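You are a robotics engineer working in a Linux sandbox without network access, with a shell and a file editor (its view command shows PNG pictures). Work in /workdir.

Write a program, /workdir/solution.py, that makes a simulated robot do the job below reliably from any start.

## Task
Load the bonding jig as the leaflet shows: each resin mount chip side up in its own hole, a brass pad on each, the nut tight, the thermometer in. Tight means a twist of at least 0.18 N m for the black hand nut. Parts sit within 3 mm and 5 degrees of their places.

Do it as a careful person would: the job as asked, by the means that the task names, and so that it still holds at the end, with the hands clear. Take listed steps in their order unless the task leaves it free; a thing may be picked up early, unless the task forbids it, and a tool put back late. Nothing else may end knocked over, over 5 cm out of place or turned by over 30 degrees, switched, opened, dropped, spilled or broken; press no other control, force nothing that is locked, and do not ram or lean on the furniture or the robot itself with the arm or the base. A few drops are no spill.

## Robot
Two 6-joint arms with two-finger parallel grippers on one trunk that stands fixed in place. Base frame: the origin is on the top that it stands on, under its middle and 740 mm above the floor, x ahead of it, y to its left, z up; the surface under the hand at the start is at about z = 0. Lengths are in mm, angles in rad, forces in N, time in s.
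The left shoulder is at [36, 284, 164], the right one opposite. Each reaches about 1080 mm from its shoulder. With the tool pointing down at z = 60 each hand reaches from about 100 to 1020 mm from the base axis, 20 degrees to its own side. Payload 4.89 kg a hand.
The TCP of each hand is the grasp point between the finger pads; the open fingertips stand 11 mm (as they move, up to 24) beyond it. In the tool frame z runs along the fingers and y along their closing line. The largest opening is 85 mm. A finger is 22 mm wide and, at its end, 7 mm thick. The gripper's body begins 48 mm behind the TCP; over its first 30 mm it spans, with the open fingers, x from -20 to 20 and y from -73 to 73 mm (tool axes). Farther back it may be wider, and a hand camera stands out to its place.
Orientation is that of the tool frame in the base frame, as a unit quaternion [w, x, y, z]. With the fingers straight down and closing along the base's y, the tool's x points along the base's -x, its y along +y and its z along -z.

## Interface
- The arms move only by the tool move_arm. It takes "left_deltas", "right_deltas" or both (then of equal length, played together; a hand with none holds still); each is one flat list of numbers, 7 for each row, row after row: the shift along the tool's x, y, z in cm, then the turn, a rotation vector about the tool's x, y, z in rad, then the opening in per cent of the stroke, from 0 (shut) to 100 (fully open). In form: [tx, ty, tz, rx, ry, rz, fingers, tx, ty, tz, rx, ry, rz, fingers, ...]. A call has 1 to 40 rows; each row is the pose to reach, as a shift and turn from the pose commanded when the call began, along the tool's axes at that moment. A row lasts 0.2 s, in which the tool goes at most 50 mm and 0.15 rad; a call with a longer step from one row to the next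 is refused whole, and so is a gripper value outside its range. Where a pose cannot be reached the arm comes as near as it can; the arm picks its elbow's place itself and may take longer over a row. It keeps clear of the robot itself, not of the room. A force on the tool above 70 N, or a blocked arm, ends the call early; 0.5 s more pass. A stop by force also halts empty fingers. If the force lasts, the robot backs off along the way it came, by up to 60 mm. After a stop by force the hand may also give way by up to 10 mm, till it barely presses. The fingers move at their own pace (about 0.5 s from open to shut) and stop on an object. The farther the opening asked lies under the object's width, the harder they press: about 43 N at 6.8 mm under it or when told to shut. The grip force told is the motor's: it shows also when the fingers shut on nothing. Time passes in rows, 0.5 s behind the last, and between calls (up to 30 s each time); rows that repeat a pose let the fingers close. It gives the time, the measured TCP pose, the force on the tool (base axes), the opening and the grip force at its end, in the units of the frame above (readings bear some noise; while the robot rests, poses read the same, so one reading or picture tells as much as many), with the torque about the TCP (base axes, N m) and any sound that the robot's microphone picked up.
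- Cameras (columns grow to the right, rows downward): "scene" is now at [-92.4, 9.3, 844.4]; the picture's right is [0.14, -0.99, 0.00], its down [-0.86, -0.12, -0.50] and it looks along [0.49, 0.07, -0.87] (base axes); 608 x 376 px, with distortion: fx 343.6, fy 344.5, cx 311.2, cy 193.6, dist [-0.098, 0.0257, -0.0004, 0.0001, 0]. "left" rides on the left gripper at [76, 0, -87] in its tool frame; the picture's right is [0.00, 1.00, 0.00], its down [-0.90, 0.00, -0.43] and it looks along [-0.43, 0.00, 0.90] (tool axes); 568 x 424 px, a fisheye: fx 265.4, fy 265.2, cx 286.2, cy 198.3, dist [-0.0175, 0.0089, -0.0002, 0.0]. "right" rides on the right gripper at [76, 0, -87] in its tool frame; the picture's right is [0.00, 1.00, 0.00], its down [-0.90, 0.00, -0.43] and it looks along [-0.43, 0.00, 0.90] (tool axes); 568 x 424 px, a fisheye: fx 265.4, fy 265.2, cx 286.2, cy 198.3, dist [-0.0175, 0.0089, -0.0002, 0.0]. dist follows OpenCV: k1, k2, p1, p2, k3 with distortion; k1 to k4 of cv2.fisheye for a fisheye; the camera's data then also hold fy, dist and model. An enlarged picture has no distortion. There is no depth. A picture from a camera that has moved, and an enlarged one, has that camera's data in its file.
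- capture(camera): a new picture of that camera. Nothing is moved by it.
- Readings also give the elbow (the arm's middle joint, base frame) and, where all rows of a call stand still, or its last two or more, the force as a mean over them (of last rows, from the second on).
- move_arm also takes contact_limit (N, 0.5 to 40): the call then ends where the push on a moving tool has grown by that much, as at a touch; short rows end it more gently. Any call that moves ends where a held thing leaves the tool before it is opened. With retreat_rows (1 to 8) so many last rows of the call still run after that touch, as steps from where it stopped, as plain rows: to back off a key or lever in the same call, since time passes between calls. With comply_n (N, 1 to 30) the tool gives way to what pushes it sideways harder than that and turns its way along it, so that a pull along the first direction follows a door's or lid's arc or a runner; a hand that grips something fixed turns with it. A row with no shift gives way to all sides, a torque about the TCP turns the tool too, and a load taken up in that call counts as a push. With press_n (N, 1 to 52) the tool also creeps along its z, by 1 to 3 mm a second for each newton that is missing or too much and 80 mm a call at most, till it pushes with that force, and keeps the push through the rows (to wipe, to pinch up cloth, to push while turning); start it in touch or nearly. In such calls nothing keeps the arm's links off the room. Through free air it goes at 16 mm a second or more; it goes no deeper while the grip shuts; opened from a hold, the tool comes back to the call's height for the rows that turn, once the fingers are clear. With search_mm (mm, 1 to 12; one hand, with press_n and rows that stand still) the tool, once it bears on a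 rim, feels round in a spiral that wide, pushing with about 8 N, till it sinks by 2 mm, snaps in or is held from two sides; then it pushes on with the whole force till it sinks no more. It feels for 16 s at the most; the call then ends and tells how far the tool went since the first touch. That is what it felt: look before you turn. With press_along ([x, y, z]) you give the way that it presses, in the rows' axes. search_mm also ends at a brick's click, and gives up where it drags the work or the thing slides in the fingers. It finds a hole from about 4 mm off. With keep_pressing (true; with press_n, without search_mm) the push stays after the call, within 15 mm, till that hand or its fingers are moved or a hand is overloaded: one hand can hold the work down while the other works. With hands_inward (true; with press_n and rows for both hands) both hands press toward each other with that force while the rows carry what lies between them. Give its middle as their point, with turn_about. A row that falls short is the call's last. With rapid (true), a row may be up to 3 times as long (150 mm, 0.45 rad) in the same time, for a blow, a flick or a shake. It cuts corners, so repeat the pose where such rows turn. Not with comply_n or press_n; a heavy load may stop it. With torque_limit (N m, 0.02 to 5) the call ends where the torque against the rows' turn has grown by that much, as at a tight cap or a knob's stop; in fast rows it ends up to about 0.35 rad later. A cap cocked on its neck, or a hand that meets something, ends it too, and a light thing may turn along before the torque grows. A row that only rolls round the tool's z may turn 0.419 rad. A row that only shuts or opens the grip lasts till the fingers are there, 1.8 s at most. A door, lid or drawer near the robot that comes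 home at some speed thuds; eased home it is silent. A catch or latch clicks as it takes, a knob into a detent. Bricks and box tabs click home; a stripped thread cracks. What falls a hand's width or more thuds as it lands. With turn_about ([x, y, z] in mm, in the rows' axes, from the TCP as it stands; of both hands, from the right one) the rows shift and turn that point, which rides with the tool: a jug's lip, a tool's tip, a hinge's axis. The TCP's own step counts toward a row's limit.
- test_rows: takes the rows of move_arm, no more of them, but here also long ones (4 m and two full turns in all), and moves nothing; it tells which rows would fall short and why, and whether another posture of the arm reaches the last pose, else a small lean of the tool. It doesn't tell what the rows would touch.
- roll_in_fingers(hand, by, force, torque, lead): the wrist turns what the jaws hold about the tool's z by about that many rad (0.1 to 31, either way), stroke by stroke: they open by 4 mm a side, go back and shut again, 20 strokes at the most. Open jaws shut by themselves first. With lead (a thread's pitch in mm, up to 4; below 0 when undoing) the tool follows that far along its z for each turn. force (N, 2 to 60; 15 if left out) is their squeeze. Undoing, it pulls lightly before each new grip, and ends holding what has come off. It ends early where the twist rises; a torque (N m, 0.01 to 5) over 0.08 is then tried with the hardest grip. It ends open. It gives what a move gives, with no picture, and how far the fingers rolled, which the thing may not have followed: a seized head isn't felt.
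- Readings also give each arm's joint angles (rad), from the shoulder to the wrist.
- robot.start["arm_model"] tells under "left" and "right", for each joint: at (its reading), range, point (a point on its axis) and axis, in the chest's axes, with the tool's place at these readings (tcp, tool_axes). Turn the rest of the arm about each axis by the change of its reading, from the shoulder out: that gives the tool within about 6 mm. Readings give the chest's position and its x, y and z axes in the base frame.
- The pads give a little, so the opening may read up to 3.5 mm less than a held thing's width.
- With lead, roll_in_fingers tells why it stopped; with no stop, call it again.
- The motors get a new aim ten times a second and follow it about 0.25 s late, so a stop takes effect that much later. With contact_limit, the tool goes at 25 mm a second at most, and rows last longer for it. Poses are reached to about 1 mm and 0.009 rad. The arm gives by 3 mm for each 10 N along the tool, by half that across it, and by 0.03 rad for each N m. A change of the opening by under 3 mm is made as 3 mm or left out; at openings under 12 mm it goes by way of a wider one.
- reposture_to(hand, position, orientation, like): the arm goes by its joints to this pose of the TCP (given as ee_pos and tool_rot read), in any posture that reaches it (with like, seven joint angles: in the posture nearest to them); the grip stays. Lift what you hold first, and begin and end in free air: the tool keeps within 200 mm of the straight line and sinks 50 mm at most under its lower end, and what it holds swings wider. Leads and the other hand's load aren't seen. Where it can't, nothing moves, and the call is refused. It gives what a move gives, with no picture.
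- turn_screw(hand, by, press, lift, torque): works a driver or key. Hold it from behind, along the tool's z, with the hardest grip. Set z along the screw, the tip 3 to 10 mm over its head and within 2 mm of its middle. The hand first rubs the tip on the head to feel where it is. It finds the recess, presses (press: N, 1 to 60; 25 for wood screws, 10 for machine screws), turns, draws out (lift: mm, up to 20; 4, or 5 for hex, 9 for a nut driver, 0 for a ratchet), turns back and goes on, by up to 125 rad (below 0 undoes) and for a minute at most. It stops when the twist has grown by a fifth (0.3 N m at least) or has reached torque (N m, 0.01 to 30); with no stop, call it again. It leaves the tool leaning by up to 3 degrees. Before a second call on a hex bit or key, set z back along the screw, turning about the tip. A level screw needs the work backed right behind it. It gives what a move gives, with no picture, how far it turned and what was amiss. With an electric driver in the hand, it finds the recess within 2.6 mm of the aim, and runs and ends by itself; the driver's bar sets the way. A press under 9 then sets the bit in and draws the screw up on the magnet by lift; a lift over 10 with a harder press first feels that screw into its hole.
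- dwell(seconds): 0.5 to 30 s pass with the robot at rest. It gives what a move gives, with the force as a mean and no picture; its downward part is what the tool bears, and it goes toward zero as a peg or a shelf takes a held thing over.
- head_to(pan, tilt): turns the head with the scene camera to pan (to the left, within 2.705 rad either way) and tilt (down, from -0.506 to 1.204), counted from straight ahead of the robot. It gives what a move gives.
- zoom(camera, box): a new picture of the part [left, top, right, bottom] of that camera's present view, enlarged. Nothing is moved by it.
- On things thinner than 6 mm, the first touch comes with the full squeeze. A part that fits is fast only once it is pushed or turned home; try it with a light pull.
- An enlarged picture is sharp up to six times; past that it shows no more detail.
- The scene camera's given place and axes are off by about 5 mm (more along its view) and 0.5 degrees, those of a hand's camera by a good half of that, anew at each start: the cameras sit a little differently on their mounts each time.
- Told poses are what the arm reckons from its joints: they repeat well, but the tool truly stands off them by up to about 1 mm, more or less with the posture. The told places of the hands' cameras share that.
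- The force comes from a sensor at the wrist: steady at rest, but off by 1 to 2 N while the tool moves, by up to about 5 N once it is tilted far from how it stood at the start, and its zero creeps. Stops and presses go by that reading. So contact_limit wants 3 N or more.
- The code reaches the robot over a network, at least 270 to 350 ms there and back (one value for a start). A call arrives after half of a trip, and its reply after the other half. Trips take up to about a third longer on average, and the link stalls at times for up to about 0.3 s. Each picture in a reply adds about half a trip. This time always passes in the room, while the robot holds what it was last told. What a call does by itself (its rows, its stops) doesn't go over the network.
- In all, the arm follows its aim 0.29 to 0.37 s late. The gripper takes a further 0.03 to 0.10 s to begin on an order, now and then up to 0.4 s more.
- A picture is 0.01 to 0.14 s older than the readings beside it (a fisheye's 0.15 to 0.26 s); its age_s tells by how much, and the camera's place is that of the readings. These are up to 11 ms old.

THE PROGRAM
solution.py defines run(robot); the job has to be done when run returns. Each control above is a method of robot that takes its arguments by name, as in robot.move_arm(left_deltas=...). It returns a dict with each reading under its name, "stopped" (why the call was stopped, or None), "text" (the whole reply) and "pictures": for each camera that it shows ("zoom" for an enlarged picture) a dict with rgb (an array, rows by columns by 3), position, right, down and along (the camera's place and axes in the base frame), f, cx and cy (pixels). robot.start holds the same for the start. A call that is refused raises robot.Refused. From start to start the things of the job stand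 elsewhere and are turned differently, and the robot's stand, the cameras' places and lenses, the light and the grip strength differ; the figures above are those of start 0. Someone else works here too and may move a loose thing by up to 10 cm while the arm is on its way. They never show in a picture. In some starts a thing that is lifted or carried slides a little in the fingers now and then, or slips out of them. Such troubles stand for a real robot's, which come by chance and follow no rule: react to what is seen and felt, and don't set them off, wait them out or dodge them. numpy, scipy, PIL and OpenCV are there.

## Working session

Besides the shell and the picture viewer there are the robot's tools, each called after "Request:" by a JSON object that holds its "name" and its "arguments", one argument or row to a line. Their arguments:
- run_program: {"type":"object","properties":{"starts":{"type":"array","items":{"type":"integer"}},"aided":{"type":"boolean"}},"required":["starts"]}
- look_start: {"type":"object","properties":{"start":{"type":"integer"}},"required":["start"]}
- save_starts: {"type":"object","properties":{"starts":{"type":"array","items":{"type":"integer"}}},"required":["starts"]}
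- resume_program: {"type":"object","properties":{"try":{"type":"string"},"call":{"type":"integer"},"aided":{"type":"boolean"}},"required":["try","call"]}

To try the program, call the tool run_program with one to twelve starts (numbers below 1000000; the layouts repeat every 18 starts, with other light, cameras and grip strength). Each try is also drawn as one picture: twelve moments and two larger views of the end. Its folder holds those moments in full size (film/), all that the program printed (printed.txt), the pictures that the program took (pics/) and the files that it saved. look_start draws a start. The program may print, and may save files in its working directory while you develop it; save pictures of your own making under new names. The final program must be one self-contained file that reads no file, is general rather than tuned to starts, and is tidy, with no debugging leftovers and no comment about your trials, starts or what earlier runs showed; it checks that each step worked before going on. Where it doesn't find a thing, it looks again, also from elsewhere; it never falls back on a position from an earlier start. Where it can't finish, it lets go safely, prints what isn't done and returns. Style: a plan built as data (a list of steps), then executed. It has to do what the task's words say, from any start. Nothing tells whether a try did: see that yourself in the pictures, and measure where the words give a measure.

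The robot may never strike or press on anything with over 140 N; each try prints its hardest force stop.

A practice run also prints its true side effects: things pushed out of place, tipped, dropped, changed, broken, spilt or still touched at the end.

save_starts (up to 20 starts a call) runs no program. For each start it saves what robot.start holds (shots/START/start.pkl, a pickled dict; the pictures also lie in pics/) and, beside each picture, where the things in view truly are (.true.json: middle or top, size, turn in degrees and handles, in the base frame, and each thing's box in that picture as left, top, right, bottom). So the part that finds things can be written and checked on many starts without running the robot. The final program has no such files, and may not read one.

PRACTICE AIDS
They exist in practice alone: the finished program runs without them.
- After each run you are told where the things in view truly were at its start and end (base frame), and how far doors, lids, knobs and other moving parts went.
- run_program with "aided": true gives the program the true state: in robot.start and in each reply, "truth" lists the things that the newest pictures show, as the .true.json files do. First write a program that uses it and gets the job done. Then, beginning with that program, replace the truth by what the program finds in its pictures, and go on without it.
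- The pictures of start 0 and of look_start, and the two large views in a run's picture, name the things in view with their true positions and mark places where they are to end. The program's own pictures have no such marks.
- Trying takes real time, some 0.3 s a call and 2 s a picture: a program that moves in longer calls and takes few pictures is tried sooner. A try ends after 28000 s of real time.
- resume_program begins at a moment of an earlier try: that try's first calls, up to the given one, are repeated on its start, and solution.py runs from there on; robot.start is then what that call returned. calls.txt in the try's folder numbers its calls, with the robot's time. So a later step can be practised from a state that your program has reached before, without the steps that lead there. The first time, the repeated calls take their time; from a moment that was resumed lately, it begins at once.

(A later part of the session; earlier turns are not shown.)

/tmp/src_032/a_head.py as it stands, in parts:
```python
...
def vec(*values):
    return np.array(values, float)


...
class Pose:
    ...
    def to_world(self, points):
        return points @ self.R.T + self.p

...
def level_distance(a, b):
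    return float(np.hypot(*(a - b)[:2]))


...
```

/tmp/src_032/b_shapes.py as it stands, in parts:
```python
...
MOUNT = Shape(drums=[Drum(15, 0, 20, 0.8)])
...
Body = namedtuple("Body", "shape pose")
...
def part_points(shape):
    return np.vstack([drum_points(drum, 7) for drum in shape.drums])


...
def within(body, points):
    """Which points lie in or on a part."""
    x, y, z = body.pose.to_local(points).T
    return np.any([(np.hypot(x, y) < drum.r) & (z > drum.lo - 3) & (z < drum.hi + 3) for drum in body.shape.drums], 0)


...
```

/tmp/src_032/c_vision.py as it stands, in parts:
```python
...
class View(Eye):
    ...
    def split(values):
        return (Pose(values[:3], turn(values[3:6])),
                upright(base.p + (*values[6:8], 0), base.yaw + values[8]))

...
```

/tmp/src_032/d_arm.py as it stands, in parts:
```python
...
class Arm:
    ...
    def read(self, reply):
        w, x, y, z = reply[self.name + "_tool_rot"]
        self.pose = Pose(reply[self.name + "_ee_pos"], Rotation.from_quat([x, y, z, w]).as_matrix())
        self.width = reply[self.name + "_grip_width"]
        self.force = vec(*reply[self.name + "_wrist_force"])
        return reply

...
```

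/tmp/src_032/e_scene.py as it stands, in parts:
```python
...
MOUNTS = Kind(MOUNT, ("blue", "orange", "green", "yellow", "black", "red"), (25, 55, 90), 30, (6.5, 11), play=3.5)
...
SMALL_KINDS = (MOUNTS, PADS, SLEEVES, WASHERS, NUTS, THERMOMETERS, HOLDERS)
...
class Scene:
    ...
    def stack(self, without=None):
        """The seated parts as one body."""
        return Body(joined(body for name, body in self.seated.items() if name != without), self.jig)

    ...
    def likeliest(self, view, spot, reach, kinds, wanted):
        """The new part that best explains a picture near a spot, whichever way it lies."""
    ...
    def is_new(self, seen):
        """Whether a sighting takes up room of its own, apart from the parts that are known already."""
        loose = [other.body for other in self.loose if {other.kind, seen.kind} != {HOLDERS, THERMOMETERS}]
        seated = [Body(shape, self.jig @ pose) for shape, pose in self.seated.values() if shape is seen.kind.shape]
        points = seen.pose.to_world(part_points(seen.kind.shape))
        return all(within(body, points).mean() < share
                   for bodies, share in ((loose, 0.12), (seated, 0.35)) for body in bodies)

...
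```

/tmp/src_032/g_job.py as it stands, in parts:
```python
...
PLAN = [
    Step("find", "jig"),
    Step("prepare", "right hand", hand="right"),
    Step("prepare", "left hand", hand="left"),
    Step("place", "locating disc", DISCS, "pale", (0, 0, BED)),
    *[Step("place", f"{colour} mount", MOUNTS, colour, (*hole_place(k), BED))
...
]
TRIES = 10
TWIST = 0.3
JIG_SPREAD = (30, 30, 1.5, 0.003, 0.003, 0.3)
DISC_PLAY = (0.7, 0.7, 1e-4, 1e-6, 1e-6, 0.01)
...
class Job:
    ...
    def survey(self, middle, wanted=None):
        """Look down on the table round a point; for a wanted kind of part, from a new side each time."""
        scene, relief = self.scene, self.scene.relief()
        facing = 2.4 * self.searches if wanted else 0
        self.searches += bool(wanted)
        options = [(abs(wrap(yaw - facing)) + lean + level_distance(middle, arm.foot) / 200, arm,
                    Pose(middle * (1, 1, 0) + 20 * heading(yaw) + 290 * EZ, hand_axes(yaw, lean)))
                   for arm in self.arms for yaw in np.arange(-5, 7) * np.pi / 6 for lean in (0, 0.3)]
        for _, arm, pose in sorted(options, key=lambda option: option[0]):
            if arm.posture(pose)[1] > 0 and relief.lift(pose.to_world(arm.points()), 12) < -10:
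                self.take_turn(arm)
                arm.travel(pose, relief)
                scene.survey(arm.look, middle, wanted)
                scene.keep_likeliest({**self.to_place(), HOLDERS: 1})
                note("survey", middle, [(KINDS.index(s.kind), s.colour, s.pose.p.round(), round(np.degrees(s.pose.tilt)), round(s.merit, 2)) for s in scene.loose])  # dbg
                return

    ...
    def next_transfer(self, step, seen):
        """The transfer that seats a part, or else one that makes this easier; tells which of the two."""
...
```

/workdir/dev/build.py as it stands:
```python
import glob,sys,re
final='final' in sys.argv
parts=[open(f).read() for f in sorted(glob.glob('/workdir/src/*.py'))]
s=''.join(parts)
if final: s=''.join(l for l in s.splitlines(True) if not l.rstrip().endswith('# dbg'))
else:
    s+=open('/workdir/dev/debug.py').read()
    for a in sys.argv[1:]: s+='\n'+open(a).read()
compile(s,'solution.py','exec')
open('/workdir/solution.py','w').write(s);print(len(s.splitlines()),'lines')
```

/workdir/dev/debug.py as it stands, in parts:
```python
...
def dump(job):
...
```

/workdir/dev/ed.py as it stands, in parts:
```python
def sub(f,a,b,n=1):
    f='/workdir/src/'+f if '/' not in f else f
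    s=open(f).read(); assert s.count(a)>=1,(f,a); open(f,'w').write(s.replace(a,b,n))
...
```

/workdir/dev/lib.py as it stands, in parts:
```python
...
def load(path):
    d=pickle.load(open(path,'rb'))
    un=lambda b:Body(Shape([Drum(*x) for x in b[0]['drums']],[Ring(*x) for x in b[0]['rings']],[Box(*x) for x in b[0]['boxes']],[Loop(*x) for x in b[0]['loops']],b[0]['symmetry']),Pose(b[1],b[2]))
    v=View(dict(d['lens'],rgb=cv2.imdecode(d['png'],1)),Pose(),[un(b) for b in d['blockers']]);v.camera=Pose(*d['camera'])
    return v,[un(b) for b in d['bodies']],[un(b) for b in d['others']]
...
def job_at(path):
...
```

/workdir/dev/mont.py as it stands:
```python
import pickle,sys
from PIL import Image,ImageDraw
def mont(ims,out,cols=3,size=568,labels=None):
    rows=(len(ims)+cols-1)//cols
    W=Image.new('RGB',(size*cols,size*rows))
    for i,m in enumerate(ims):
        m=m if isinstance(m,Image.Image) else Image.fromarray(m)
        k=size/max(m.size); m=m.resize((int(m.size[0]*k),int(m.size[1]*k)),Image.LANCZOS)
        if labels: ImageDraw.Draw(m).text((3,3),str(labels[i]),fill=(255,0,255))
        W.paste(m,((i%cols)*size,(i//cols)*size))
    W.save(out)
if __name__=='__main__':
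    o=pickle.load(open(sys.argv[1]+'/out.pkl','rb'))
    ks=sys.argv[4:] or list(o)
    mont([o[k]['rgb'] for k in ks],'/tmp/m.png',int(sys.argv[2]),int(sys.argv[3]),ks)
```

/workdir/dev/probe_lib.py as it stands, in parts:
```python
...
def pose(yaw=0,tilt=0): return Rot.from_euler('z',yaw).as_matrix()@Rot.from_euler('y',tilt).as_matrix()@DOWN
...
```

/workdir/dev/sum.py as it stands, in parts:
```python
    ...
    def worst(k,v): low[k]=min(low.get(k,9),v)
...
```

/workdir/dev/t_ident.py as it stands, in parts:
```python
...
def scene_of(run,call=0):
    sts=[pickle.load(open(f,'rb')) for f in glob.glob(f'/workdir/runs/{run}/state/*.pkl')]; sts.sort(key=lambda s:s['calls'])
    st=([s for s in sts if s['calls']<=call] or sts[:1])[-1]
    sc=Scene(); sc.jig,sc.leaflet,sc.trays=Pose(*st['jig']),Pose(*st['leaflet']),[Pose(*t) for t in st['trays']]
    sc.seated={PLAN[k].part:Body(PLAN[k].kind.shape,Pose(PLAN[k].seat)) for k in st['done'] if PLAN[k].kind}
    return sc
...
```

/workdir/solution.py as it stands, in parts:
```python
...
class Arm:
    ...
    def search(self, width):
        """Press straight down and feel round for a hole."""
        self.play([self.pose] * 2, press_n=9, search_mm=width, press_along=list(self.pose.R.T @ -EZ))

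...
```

Request:
{"name": "run_program", "arguments": {
  "starts": [14,3,13,2]
}}

```text
start 14: the program ran to its end; ended at 2133 s after 845 calls; force stops 0; side effects: none; picture: runs/032_start14/film.png
truly, at the start (base frame, mm): bonding jig base middle [340.0, 120.0, 58.0], turned -90.0 degrees; white locating disc middle [405.0, 405.0, 21.0], turned -90.0 degrees; yellow resin mount middle [237.0, 295.0, 18.0], turned -90.0 degrees; green resin mount middle [300.0, 295.0, 18.0], turned -90.0 degrees; orange resin mount middle [300.0, 370.0, 18.0], turned -90.0 degrees; brass pressure pad middle [304.0, -55.0, 23.0], turned -90.0 degrees; brass pressure pad middle [304.0, -130.0, 23.0], turned -90.0 degrees; brass pressure pad middle [304.0, -205.0, 23.0], turned -90.0 degrees; brass pressure pad middle [236.0, -55.0, 23.0], turned -90.0 degrees; brass pressure pad middle [221.0, -135.0, 23.0], turned 129.0 degrees; brass pressure pad middle [232.0, -235.0, 23.0], turned -144.0 degrees; pressure plate middle [415.0, -68.0, 19.0], turned -90.0 degrees; red buffer sleeve middle [386.0, -163.0, 16.0], turned -99.0 degrees; thick washer middle [465.0, -246.0, 11.0], turned -17.0 degrees; dial thermometer middle [405.0, 280.0, 30.0], turned -90.0 degrees; black hand nut middle [363.0, -232.0, 16.0], turned 17.0 degrees
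truly, at the end (base frame, mm): bonding jig base middle [339.0, 120.0, 58.0], turned -90.0 degrees; white locating disc middle [340.0, 120.0, 34.0], turned -90.0 degrees; red resin mount middle [340.0, 73.0, 31.0], turned -8.0 degrees; black resin mount middle [381.0, 96.0, 31.0], turned -69.0 degrees; blue resin mount middle [299.0, 96.0, 31.0], turned -134.0 degrees; brass pressure pad middle [298.0, 96.0, 52.0], turned -87.0 degrees; brass pressure pad middle [381.0, 97.0, 52.0], turned -91.0 degrees; brass pressure pad middle [298.0, 144.0, 52.0], turned -128.0 degrees; brass pressure pad middle [381.0, 144.0, 52.0], turned -170.0 degrees; brass pressure pad middle [340.0, 73.0, 52.0], turned -60.0 degrees; pressure plate middle [339.0, 121.0, 61.0], turned -90.0 degrees; red buffer sleeve middle [339.0, 120.0, 80.0], turned 172.0 degrees; thick washer middle [339.0, 120.0, 90.0], turned -17.0 degrees; dial thermometer middle [407.0, 52.0, 43.0], turned 180.0 degrees; black hand nut middle [339.0, 120.0, 101.0], turned 69.0 degrees
While trying to place the green mount: let go on purpose
While trying to place the red mount: let go on purpose
While trying to place the pad on the blue mount: the fingers did not get hold of it
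While trying to place the pad on the orange mount: let go on purpose
While trying to place the pad on the yellow mount: let go on purpose
While trying to place the pad on the red mount: let go on purpose
While trying to place the buffer sleeve: let go on purpose
While trying to place the hand nut: let go on purpose
While trying to place the hand nut: it does not sit in its seat
While trying to place the thermometer: let go on purpose
left: []

start 3: the program ran to its end; ended at 11155 s after 3773 calls; force stops 0; side effects: none; picture: runs/032_start3/film.png
truly, at the start (base frame, mm): bonding jig base middle [340.0, 70.0, 58.0], turned -90.0 degrees; white locating disc middle [414.0, 379.0, 21.0], turned -13.0 degrees; red resin mount middle [237.0, 320.0, 18.0], turned -90.0 degrees; black resin mount middle [294.0, 434.0, 18.0], turned 7.0 degrees; yellow resin mount middle [237.0, 245.0, 18.0], turned -90.0 degrees; green resin mount middle [210.0, 385.0, 18.0], turned -162.0 degrees; orange resin mount middle [286.0, 334.0, 18.0], turned -112.0 degrees; blue resin mount middle [214.0, 445.0, 20.0], turned 75.0 degrees; brass pressure pad middle [304.0, -105.0, 23.0], turned -90.0 degrees; brass pressure pad middle [304.0, -180.0, 23.0], turned -90.0 degrees; brass pressure pad middle [304.0, -236.0, 23.0], turned -118.0 degrees; brass pressure pad middle [236.0, -105.0, 23.0], turned -90.0 degrees; brass pressure pad middle [226.0, -193.0, 23.0], turned 5.0 degrees; brass pressure pad middle [236.0, -255.0, 23.0], turned -90.0 degrees; pressure plate middle [415.0, -118.0, 19.0], turned -90.0 degrees; red buffer sleeve middle [344.0, -298.0, 16.0], turned 171.0 degrees
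truly, at the end (base frame, mm): bonding jig base middle [340.0, 70.0, 58.0], turned -90.0 degrees; white locating disc middle [340.0, 71.0, 34.0], turned -90.0 degrees; red resin mount middle [333.0, 118.0, 51.0], turned -159.0 degrees; black resin mount middle [383.0, 47.0, 31.0], turned -25.0 degrees; yellow resin mount middle [381.0, 95.0, 31.0], turned -93.0 degrees; green resin mount middle [340.0, 118.0, 31.0], turned 52.0 degrees; orange resin mount middle [299.0, 95.0, 31.0], turned -143.0 degrees; blue resin mount middle [298.0, 47.0, 31.0], turned 14.0 degrees; brass pressure pad middle [304.0, -105.0, 23.0], turned -90.0 degrees; brass pressure pad middle [304.0, -180.0, 23.0], turned -90.0 degrees; brass pressure pad middle [304.0, -236.0, 23.0], turned -118.0 degrees; brass pressure pad middle [236.0, -105.0, 23.0], turned -90.0 degrees; brass pressure pad middle [226.0, -193.0, 23.0], turned 5.0 degrees; brass pressure pad middle [236.0, -255.0, 23.0], turned -90.0 degrees; pressure plate middle [415.0, -118.0, 19.0], turned -90.0 degrees; red buffer sleeve middle [344.0, -298.0, 16.0], turned 171.0 degrees
While trying to place the green mount: let go on purpose
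While trying to place the red mount: let go on purpose
While trying to place the red mount: it was not found
While trying to place the red mount: it was not found
While trying to place the red mount: it was not found
While trying to place the red mount: it was not found
While trying to place the red mount: it was not found
While trying to place the red mount: it was not found
While trying to place the red mount: it was not found
While trying to place the red mount: it was not found
While trying to place the red mount: it was not found
left: ['place the red mount', 'place the pad on the blue mount', 'place the pad on the orange mount', 'place the pad on the green mount', 'place the pad on the yellow mount', 'place the pad on the black mount', 'place the pad on the red mount', 'place the pressure plate', 'place the buffer sleeve', 'place the washer', 'place the hand nut', 'tighten the hand nut', 'place the thermometer']

start 13: the program ran to its end; ended at 12964 s after 4586 calls; force stops 0; side effects: none; picture: runs/032_start13/film.png
truly, at the start (base frame, mm): bonding jig base middle [340.0, 20.0, 58.0], turned -90.0 degrees; white locating disc middle [405.0, 305.0, 21.0], turned -90.0 degrees; red resin mount middle [237.0, 270.0, 18.0], turned -90.0 degrees; black resin mount middle [300.0, 345.0, 18.0], turned -90.0 degrees; yellow resin mount middle [237.0, 195.0, 18.0], turned -90.0 degrees; green resin mount middle [300.0, 195.0, 18.0], turned -90.0 degrees; orange resin mount middle [293.0, 278.0, 18.0], turned -85.0 degrees; blue resin mount middle [237.0, 345.0, 18.0], turned -90.0 degrees; brass pressure pad middle [311.0, -172.0, 23.0], turned -90.0 degrees; brass pressure pad middle [311.0, -247.0, 23.0], turned -90.0 degrees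; brass pressure pad middle [311.0, -322.0, 23.0], turned -90.0 degrees; brass pressure pad middle [243.0, -172.0, 23.0], turned -90.0 degrees; brass pressure pad middle [243.0, -247.0, 23.0], turned -90.0 degrees; brass pressure pad middle [241.0, -307.0, 23.0], turned 13.0 degrees; pressure plate middle [422.0, -185.0, 19.0], turned -90.0 degrees; red buffer sleeve middle [361.0, -366.0, 16.0], turned 39.0 degrees
truly, at the end (base frame, mm): bonding jig base middle [340.0, 20.0, 58.0], turned -90.0 degrees; white locating disc middle [340.0, 20.0, 34.0], turned -90.0 degrees; red resin mount middle [66.0, 1.0, 15.0], turned -1.0 degrees; black resin mount middle [382.0, -4.0, 31.0], turned -131.0 degrees; yellow resin mount middle [382.0, 45.0, 31.0], turned -72.0 degrees; green resin mount middle [341.0, 68.0, 31.0], turned 104.0 degrees; orange resin mount middle [299.0, 44.0, 31.0], turned -90.0 degrees; blue resin mount middle [299.0, -3.0, 31.0], turned -138.0 degrees; brass pressure pad middle [311.0, -172.0, 23.0], turned -90.0 degrees; brass pressure pad middle [311.0, -247.0, 23.0], turned -90.0 degrees; brass pressure pad middle [311.0, -322.0, 23.0], turned -90.0 degrees; brass pressure pad middle [243.0, -172.0, 23.0], turned -90.0 degrees; brass pressure pad middle [243.0, -247.0, 23.0], turned -90.0 degrees; brass pressure pad middle [241.0, -307.0, 23.0], turned 13.0 degrees; pressure plate middle [422.0, -185.0, 19.0], turned -90.0 degrees; red buffer sleeve middle [361.0, -366.0, 16.0], turned 39.0 degrees
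While trying to place the green mount: let go on purpose
While trying to place the black mount: it slipped out of the fingers
While trying to place the red mount: let go on purpose
While trying to place the red mount: it was not where it seemed to be
While trying to place the red mount: there is no way to take hold of it
While trying to place the red mount: there is no way to take hold of it
While trying to place the red mount: there is no way to take hold of it
While trying to place the red mount: it was not where it seemed to be
While trying to place the red mount: there is no way to take hold of it
While trying to place the red mount: there is no way to take hold of it
While trying to place the red mount: it was not where it seemed to be
While trying to place the red mount: there is no way to take hold of it
left: ['place the red mount', 'place the pad on the blue mount', 'place the pad on the orange mount', 'place the pad on the green mount', 'place the pad on the yellow mount', 'place the pad on the black mount', 'place the pad on the red mount', 'place the pressure plate', 'place the buffer sleeve', 'place the washer', 'place the hand nut', 'tighten the hand nut', 'place the thermometer']

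start 2: the program ran to its end; ended at 12531 s after 3778 calls; force stops 0; side effects: w bond pad3 on the floor; picture: runs/032_start2/film.png
truly, at the start (base frame, mm): bonding jig base middle [340.0, 20.0, 58.0], turned -90.0 degrees; white locating disc middle [410.0, 320.0, 21.0], turned -90.0 degrees; red resin mount middle [242.0, 285.0, 18.0], turned -90.0 degrees; black resin mount middle [304.0, 360.0, 18.0], turned -90.0 degrees; yellow resin mount middle [242.0, 210.0, 18.0], turned -90.0 degrees; green resin mount middle [305.0, 210.0, 18.0], turned -90.0 degrees; orange resin mount middle [305.0, 285.0, 18.0], turned -90.0 degrees; blue resin mount middle [252.0, 353.0, 18.0], turned 28.0 degrees; brass pressure pad middle [304.0, -155.0, 23.0], turned -90.0 degrees; brass pressure pad middle [304.0, -230.0, 23.0], turned -90.0 degrees; brass pressure pad middle [304.0, -305.0, 23.0], turned -90.0 degrees; brass pressure pad middle [236.0, -155.0, 23.0], turned -90.0 degrees; brass pressure pad middle [236.0, -230.0, 23.0], turned -90.0 degrees; brass pressure pad middle [236.0, -305.0, 23.0], turned -90.0 degrees; pressure plate middle [415.0, -168.0, 19.0], turned -90.0 degrees; red buffer sleeve middle [439.0, -285.0, 16.0], turned -146.0 degrees
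truly, at the end (base frame, mm): bonding jig base middle [340.0, 20.0, 58.0], turned -90.0 degrees; white locating disc middle [341.0, 21.0, 34.0], turned -90.0 degrees; red resin mount middle [341.0, -27.0, 31.0], turned -113.0 degrees; black resin mount middle [382.0, -4.0, 31.0], turned -120.0 degrees; yellow resin mount middle [383.0, 44.0, 31.0], turned -90.0 degrees; green resin mount middle [340.0, 68.0, 31.0], turned 38.0 degrees; orange resin mount middle [299.0, 45.0, 31.0], turned -88.0 degrees; blue resin mount middle [300.0, -3.0, 31.0], turned -15.0 degrees; brass pressure pad middle [300.0, -3.0, 52.0], turned -91.0 degrees; brass pressure pad middle [299.0, 45.0, 53.0], turned -90.0 degrees; brass pressure pad middle [382.0, 44.0, 53.0], turned -89.0 degrees; brass pressure pad middle [1207.0, -1374.0, -721.0], turned -32.0 degrees; brass pressure pad middle [340.0, 68.0, 53.0], turned -77.0 degrees; brass pressure pad middle [383.0, -5.0, 53.0], turned -119.0 degrees; pressure plate middle [415.0, -168.0, 19.0], turned -90.0 degrees; red buffer sleeve middle [439.0, -285.0, 16.0], turned -146.0 degrees
While trying to place the green mount: let go on purpose
While trying to place the red mount: let go on purpose
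While trying to place the pad on the orange mount: let go on purpose
While trying to place the pad on the yellow mount: let go on purpose
While trying to place the pad on the red mount: it was not found
While trying to place the pad on the red mount: it was not found
While trying to place the pad on the red mount: it was not found
While trying to place the pad on the red mount: it was not found
While trying to place the pad on the red mount: it was not found
While trying to place the pad on the red mount: it was not found
While trying to place the pad on the red mount: it was not found
While trying to place the pad on the red mount: it was not found
While trying to place the pad on the red mount: it was not found
While trying to place the pad on the red mount: it was not found
left: ['place the pad on the red mount', 'place the pressure plate', 'place the buffer sleeve', 'place the washer', 'place the hand nut', 'tighten the hand nut', 'place the thermometer']
```

```bash
cd /workdir
python dev/build.py final; ls runs | tail -5; for r in 14 3 13 2; do tail -1 runs/032_start$r/log.txt; done
```

```text
1902 lines
031_start3
032_start13
032_start14
032_start2
032_start3
 845 2132.8 3717 finished
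3773 11155.1 20234 finished
4586 12963.6 22378 finished
3778 12531.2 22140 finished
```

```bash
cd /workdir; cat > /tmp/c24.py <<'EOF'
import sys,re; sys.path.insert(0,'/workdir/dev')
import lib
from lib import *
from t_ident import scene_of
run='032_start3'; L=[l for l in open(f'/workdir/runs/{run}/log.txt').read().splitlines() if ' chip ' not in l]
a=[int(l.split()[0]) for l in L if 'let go on purpose' in l][1]
cases=[]
for i,l in enumerate(L):
    if int(l.split()[0])>a and ' spot ' in l and level_distance(np.array(eval(l.split()[4])),vec(333,118,0))<30:
        cases.append((int(l.split()[0]),f'/workdir/runs/{run}/{L[i+2].split()[-1]}.pkl',L[i+1].split('identify')[1][:30]))
print(len(cases),'spots near it'); sc=scene_of(run,a)
seated=[Body(s,sc.jig@p) for s,p in sc.seated.values() if s is MOUNT]
sc.is_new=lambda s:True
for call,f,res in cases[:7]:
    v=load(f)[0]; s=sc.likeliest(v,pickle.load(open(f,'rb'))['more']['spot'],30,[MOUNTS],MOUNTS)
    print(call,res,'|',s.pose.p,round(s.merit,2),s.colour,'overlap %.2f'%max(within(b,s.pose.to_world(part_points(MOUNT))).mean() for b in seated))
pickle.dump(cases,open('/tmp/stack.pkl','wb'))
EOF
python /tmp/c24.py; echo; grep -E "TROUBLE|unreachable|transfer|examine" runs/032_start13/log.txt | grep -v ' pic ' | sed -n '/let go on purpose/,$p' | awk '{print $1,$4,$5,$6,$7,$8,$9}' | tail -n +12 | awk '{k=$2" "$3; if(k==p){n++}else{if(n>1)print "   x"n; print; n=1} p=k}' | cut -c1-110 | head -30
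```

```text
41 spots near it
242  ((5 14 0.350) (7 9 0.330) (5  | [333.45 118.93  41.  ] 0.75 red overlap 0.40
252  ((2 14 0.450) (5 0 0.390) (5  | [333.43 118.94  41.  ] 0.75 red overlap 0.40
270  ((5 14 0.340) (7 9 0.320) (5  | [333.56 118.85  41.  ] 0.71 red overlap 0.41
310  ((2 26 0.520) (5 13 0.420) (5 | [332.85 118.58  41.  ] 0.8 red overlap 0.40
321  ((5 2 0.280) (5 13 0.260) (5  | [332.98 118.57  41.  ] 0.81 red overlap 0.41
346  ((7 3 0.360) (5 15 0.350) (6  | [333.48 118.24  41.  ] 0.74 red overlap 0.40
364  ((6 29 0.330) (7 3 0.320) (3  | [333.46 118.27  41.  ] 0.69 red overlap 0.40

590 transfer left cost 10.703 hold 1.500
592 examine [382.48,45.32,50.20] [0.88,2.82,0.00] 180.000 0.891 green
593 transfer left cost 10.508 hold 1.000
   x2
604 examine [329.14,227.87,22.47] [2.97,-2.37,-0.53] 89.240 0.780 green
605 transfer left cost 2.927 hold 0
   x2
616 examine [238.49,363.32,8.00] [-2.19,4.95,-0.00] 0.000 0.766 green
617 transfer left cost 1.004 hold 0
   x2
633 examine [236.74,194.84,8.00] [-0.02,-0.26,-0.00] 0.000 0.823 yellow
634 transfer left cost 0.275 hold 0
   x2
679 examine [300.13,344.64,8.00] [-0.39,0.17,-0.00] 0.000 0.743 black
680 transfer left cost 0.780 hold 0
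685 TROUBLE it slipped out of the
708 transfer left cost 0.368 hold 0
710 examine [327.53,311.82,8.00] [-0.47,0.14,-0.00] 0.000 0.727 black
711 transfer left cost 0.369 hold 0
   x2
727 examine [236.66,269.74,8.00] [-0.75,-0.10,-0.00] 0.000 0.816 red
728 transfer left cost 0.573 hold 0
734 TROUBLE let go on purpose [337.90,-1.60,163.40]
850 unreachable left 5.195   
   x4
855 unreachable right 5.954   
   x4
859 unreachable left 6.756   
   x2
861 unreachable right 7.840   
```

```bash
cd /workdir; cat > /tmp/e.py <<'EOF'
import sys; sys.path.insert(0,'/workdir/dev')
from ed import *
E,G='e_scene.py','g_job.py'
sub(E,'(seated, 0.35)','(seated, 0.6)')
sub(G,'TRIES = 10\n','TRIES = 10\nSEARCHES = 32\n')
sub(G,'''        scene, relief = self.scene, self.scene.relief()
        facing =''','''        if wanted and self.searches == SEARCHES:
            return
        scene, relief = self.scene, self.scene.relief()
        facing =''')
EOF
python /tmp/e.py; cat > /tmp/c25.py <<'EOF'
import sys,re; sys.path.insert(0,'/workdir/dev')
import lib
from lib import *
from t_ident import scene_of
cases=pickle.load(open('/tmp/stack.pkl','rb')); sc=scene_of('032_start3',cases[0][0]); out=[]
for call,f,res in cases[:10]:
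    s=sc.likeliest(load(f)[0],pickle.load(open(f,'rb'))['more']['spot'],30,SMALL_KINDS,MOUNTS); out.append('%s/%.2f/z%.0f'%(s.colour,s.merit,s.pose.p[2]) if s else '-')
    if s and s.merit>.7: best=s
print(*out)
fs=sorted(glob.glob('/workdir/runs/032_start3/state/*.pkl'),key=lambda f:int(f[:-4].split('_')[-1])); job=job_at(fs[-1])
job.scene.loose=[x for x in job.scene.loose if x.kind is not MOUNTS]+[best]; step=[x for x in PLAN if x not in job.done][0]
tr,seating=job.next_transfer(step,best); print(step,seating,round(tr.cost,2))
# ghosts on a jig that holds only seated mounts
n=0; worst=[]
for f in sorted(glob.glob('/workdir/runs/032_start13/dbg/*_identify.pkl'))[300::1]:
    d=pickle.load(open(f,'rb'))['more']
    if d['reach']==30 and level_distance(d['spot'],vec(340,20,0))<65 and n<14:
        if not n: sc=scene_of('032_start13',99999)
        s=sc.likeliest(load(f)[0],d['spot'],30,[MOUNTS],MOUNTS); worst.append(round(float(s.merit),2) if s else 0); n+=1
print('ghost merits',worst)
EOF
python /tmp/c25.py; python dev/build.py final; python - <<'EOF'
import re,ast,collections
s=open('/workdir/solution.py').read(); t=ast.parse(s)
print('long',[i+1 for i,l in enumerate(s.splitlines()) if len(l)>120]); print('dbg',re.findall(r'dbg|note\(|show\(|dump\(|pickle|open\(|TODO',s)); print('blank3',s.count('\n\n\n\n'))
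words=collections.Counter(re.findall(r'[A-Za-z_]\w*',s)); names=set()
for n in ast.walk(t):
    if isinstance(n,(ast.FunctionDef,ast.ClassDef)): names.add(n.name)
    if isinstance(n,ast.Name) and isinstance(n.ctx,ast.Store): names.add(n.id)
    if isinstance(n,ast.Attribute) and isinstance(n.ctx,ast.Store): names.add(n.attr)
print('once',[n for n in names if words[n]<2]); print([l.strip() for l in s.splitlines() if re.search(r'\.force\b',l)])
print(*[l.strip() for l in s.splitlines() if '# ' in l and '----' not in l and not l.strip().startswith('# --')],sep='\n')
EOF
```

```text
red/0.75/z41 red/0.75/z41 red/0.71/z41 red/0.80/z41 red/0.81/z41 red/0.74/z41 red/0.69/z41 red/0.77/z41 red/0.79/z41 red/0.81/z41
place the red mount True 0.84
ghost merits [0.45, 0.4, 0.34, 0.4, 0.36, 0.28, 0.37, 0.37, 0.51, 0.31, 0.36, 0.32, 0.56, 0.29]
1905 lines
long []
dbg ['open(', 'open(', 'open(']
blank3 1
once ['__matmul__', '__str__']
['self.force = vec(*reply[self.name + "_wrist_force"])']
# A picture that shows too little can also upset the numerics.
# Poses
# The kit.  A shape's origin is the middle of its underside, and its z axis points up.
# Pictures, and fitting shapes to their edges
# Edges that lie on top of each other in the picture count as one.
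# Free room
# The arms
# Points on the hand (tool frame), and how far each has to stay from the axes of the arm's own links.
# What is known about the table
# A tray that shows only in part fits about as well a rim's width off, so its known place counts for more.
# Choosing how to hold a part
# A hold is the tool's pose in the part's frame; the fingers need `margin` round them.  A goal is where the
# part is to go; it may be let go `play` above that, and the hand has to be able to come from `rise` above.
LEANS = (0, -0.2, 0.2, -0.4, 0.4, -0.55, 0.55, -0.7, 0.7, -0.8, 0.8)  # below 0, the camera sees a part from above
# In a narrow place the fingers may come askew to a lying part; they square it as they shut.
# The job
# Where to look for a part, from the jig's middle, with y toward the part's own tray.
# One picture tells the depth to about 2 mm only: unless the part slid, the grasp tells it better.
# If nothing fits, things may stand a little farther off than they seem: the fingers feel their way in.
# So thin a part is gripped just over the floor, and the fingertips sink as they shut.
return  # It slipped out of the fingers and down the post.
```

```bash
cd /workdir && ls src dev && wc -l src/*.py solution.py && grep -n "self.force\b" src/*.py && grep -n "to_open" src/*.py && grep -n "0\.6" src/e_scene.py && cat dev/build.py
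```

```text
dev:
build.py
d020.py
d029.py
d031.py
d032.py
debug.py
dims.py
dims2.py
ed.py
leaf.py
lib.py
m.py
meas.py
mi.py
mont.py
p1.py
p2.py
p3.py
p4.py
p5.py
probe_lib.py
reach.py
resume.py
s010_260.pkl
sum.py
t_absent.py
t_all.py
t_base.py
t_dims3.py
t_ident.py
t_load.py
t_lying.py
t_plan.py
t_regrasp.py
t_scene.py
t_small.py
t_spot.py
t_survey0.py
t_survey1.py
x_drop.py
x_rim.py
x_survey.py
x_wash.py

src:
a_head.py
b_shapes.py
c_vision.py
d_arm.py
e_scene.py
f_grasp.py
g_job.py
   117 src/a_head.py
   225 src/b_shapes.py
   339 src/c_vision.py
   216 src/d_arm.py
   353 src/e_scene.py
   164 src/f_grasp.py
   525 src/g_job.py
  1905 solution.py
  3844 total
src/d_arm.py:82:        self.force = vec(*reply[self.name + "_wrist_force"])
src/d_arm.py:197:        note("roll", self.pose.p, self.width, self.force, reply["fingers rolled"], reply["strokes"])  # dbg
src/g_job.py:304:    def to_open(self, parts):
src/g_job.py:315:        if transfer := self.to_open([other for other in self.scene.strays() if other is not seen]):
src/g_job.py:323:        if transfer := self.to_open([seen] + beside):
50:FAIR_SIGHTING, SURE_SIGHTING, CLEAR_SIGHTING = 0.47, 0.53, 0.65
300:                   for bodies, share in ((loose, 0.12), (seated, 0.6)) for body in bodies)
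import glob,sys,re
final='final' in sys.argv
parts=[open(f).read() for f in sorted(glob.glob('/workdir/src/*.py'))]
s=''.join(parts)
if final: s=''.join(l for l in s.splitlines(True) if not l.rstrip().endswith('# dbg'))
else:
    s+=open('/workdir/dev/debug.py').read()
    for a in sys.argv[1:]: s+='\n'+open(a).read()
compile(s,'solution.py','exec')
open('/workdir/solution.py','w').write(s);print(len(s.splitlines()),'lines')
```

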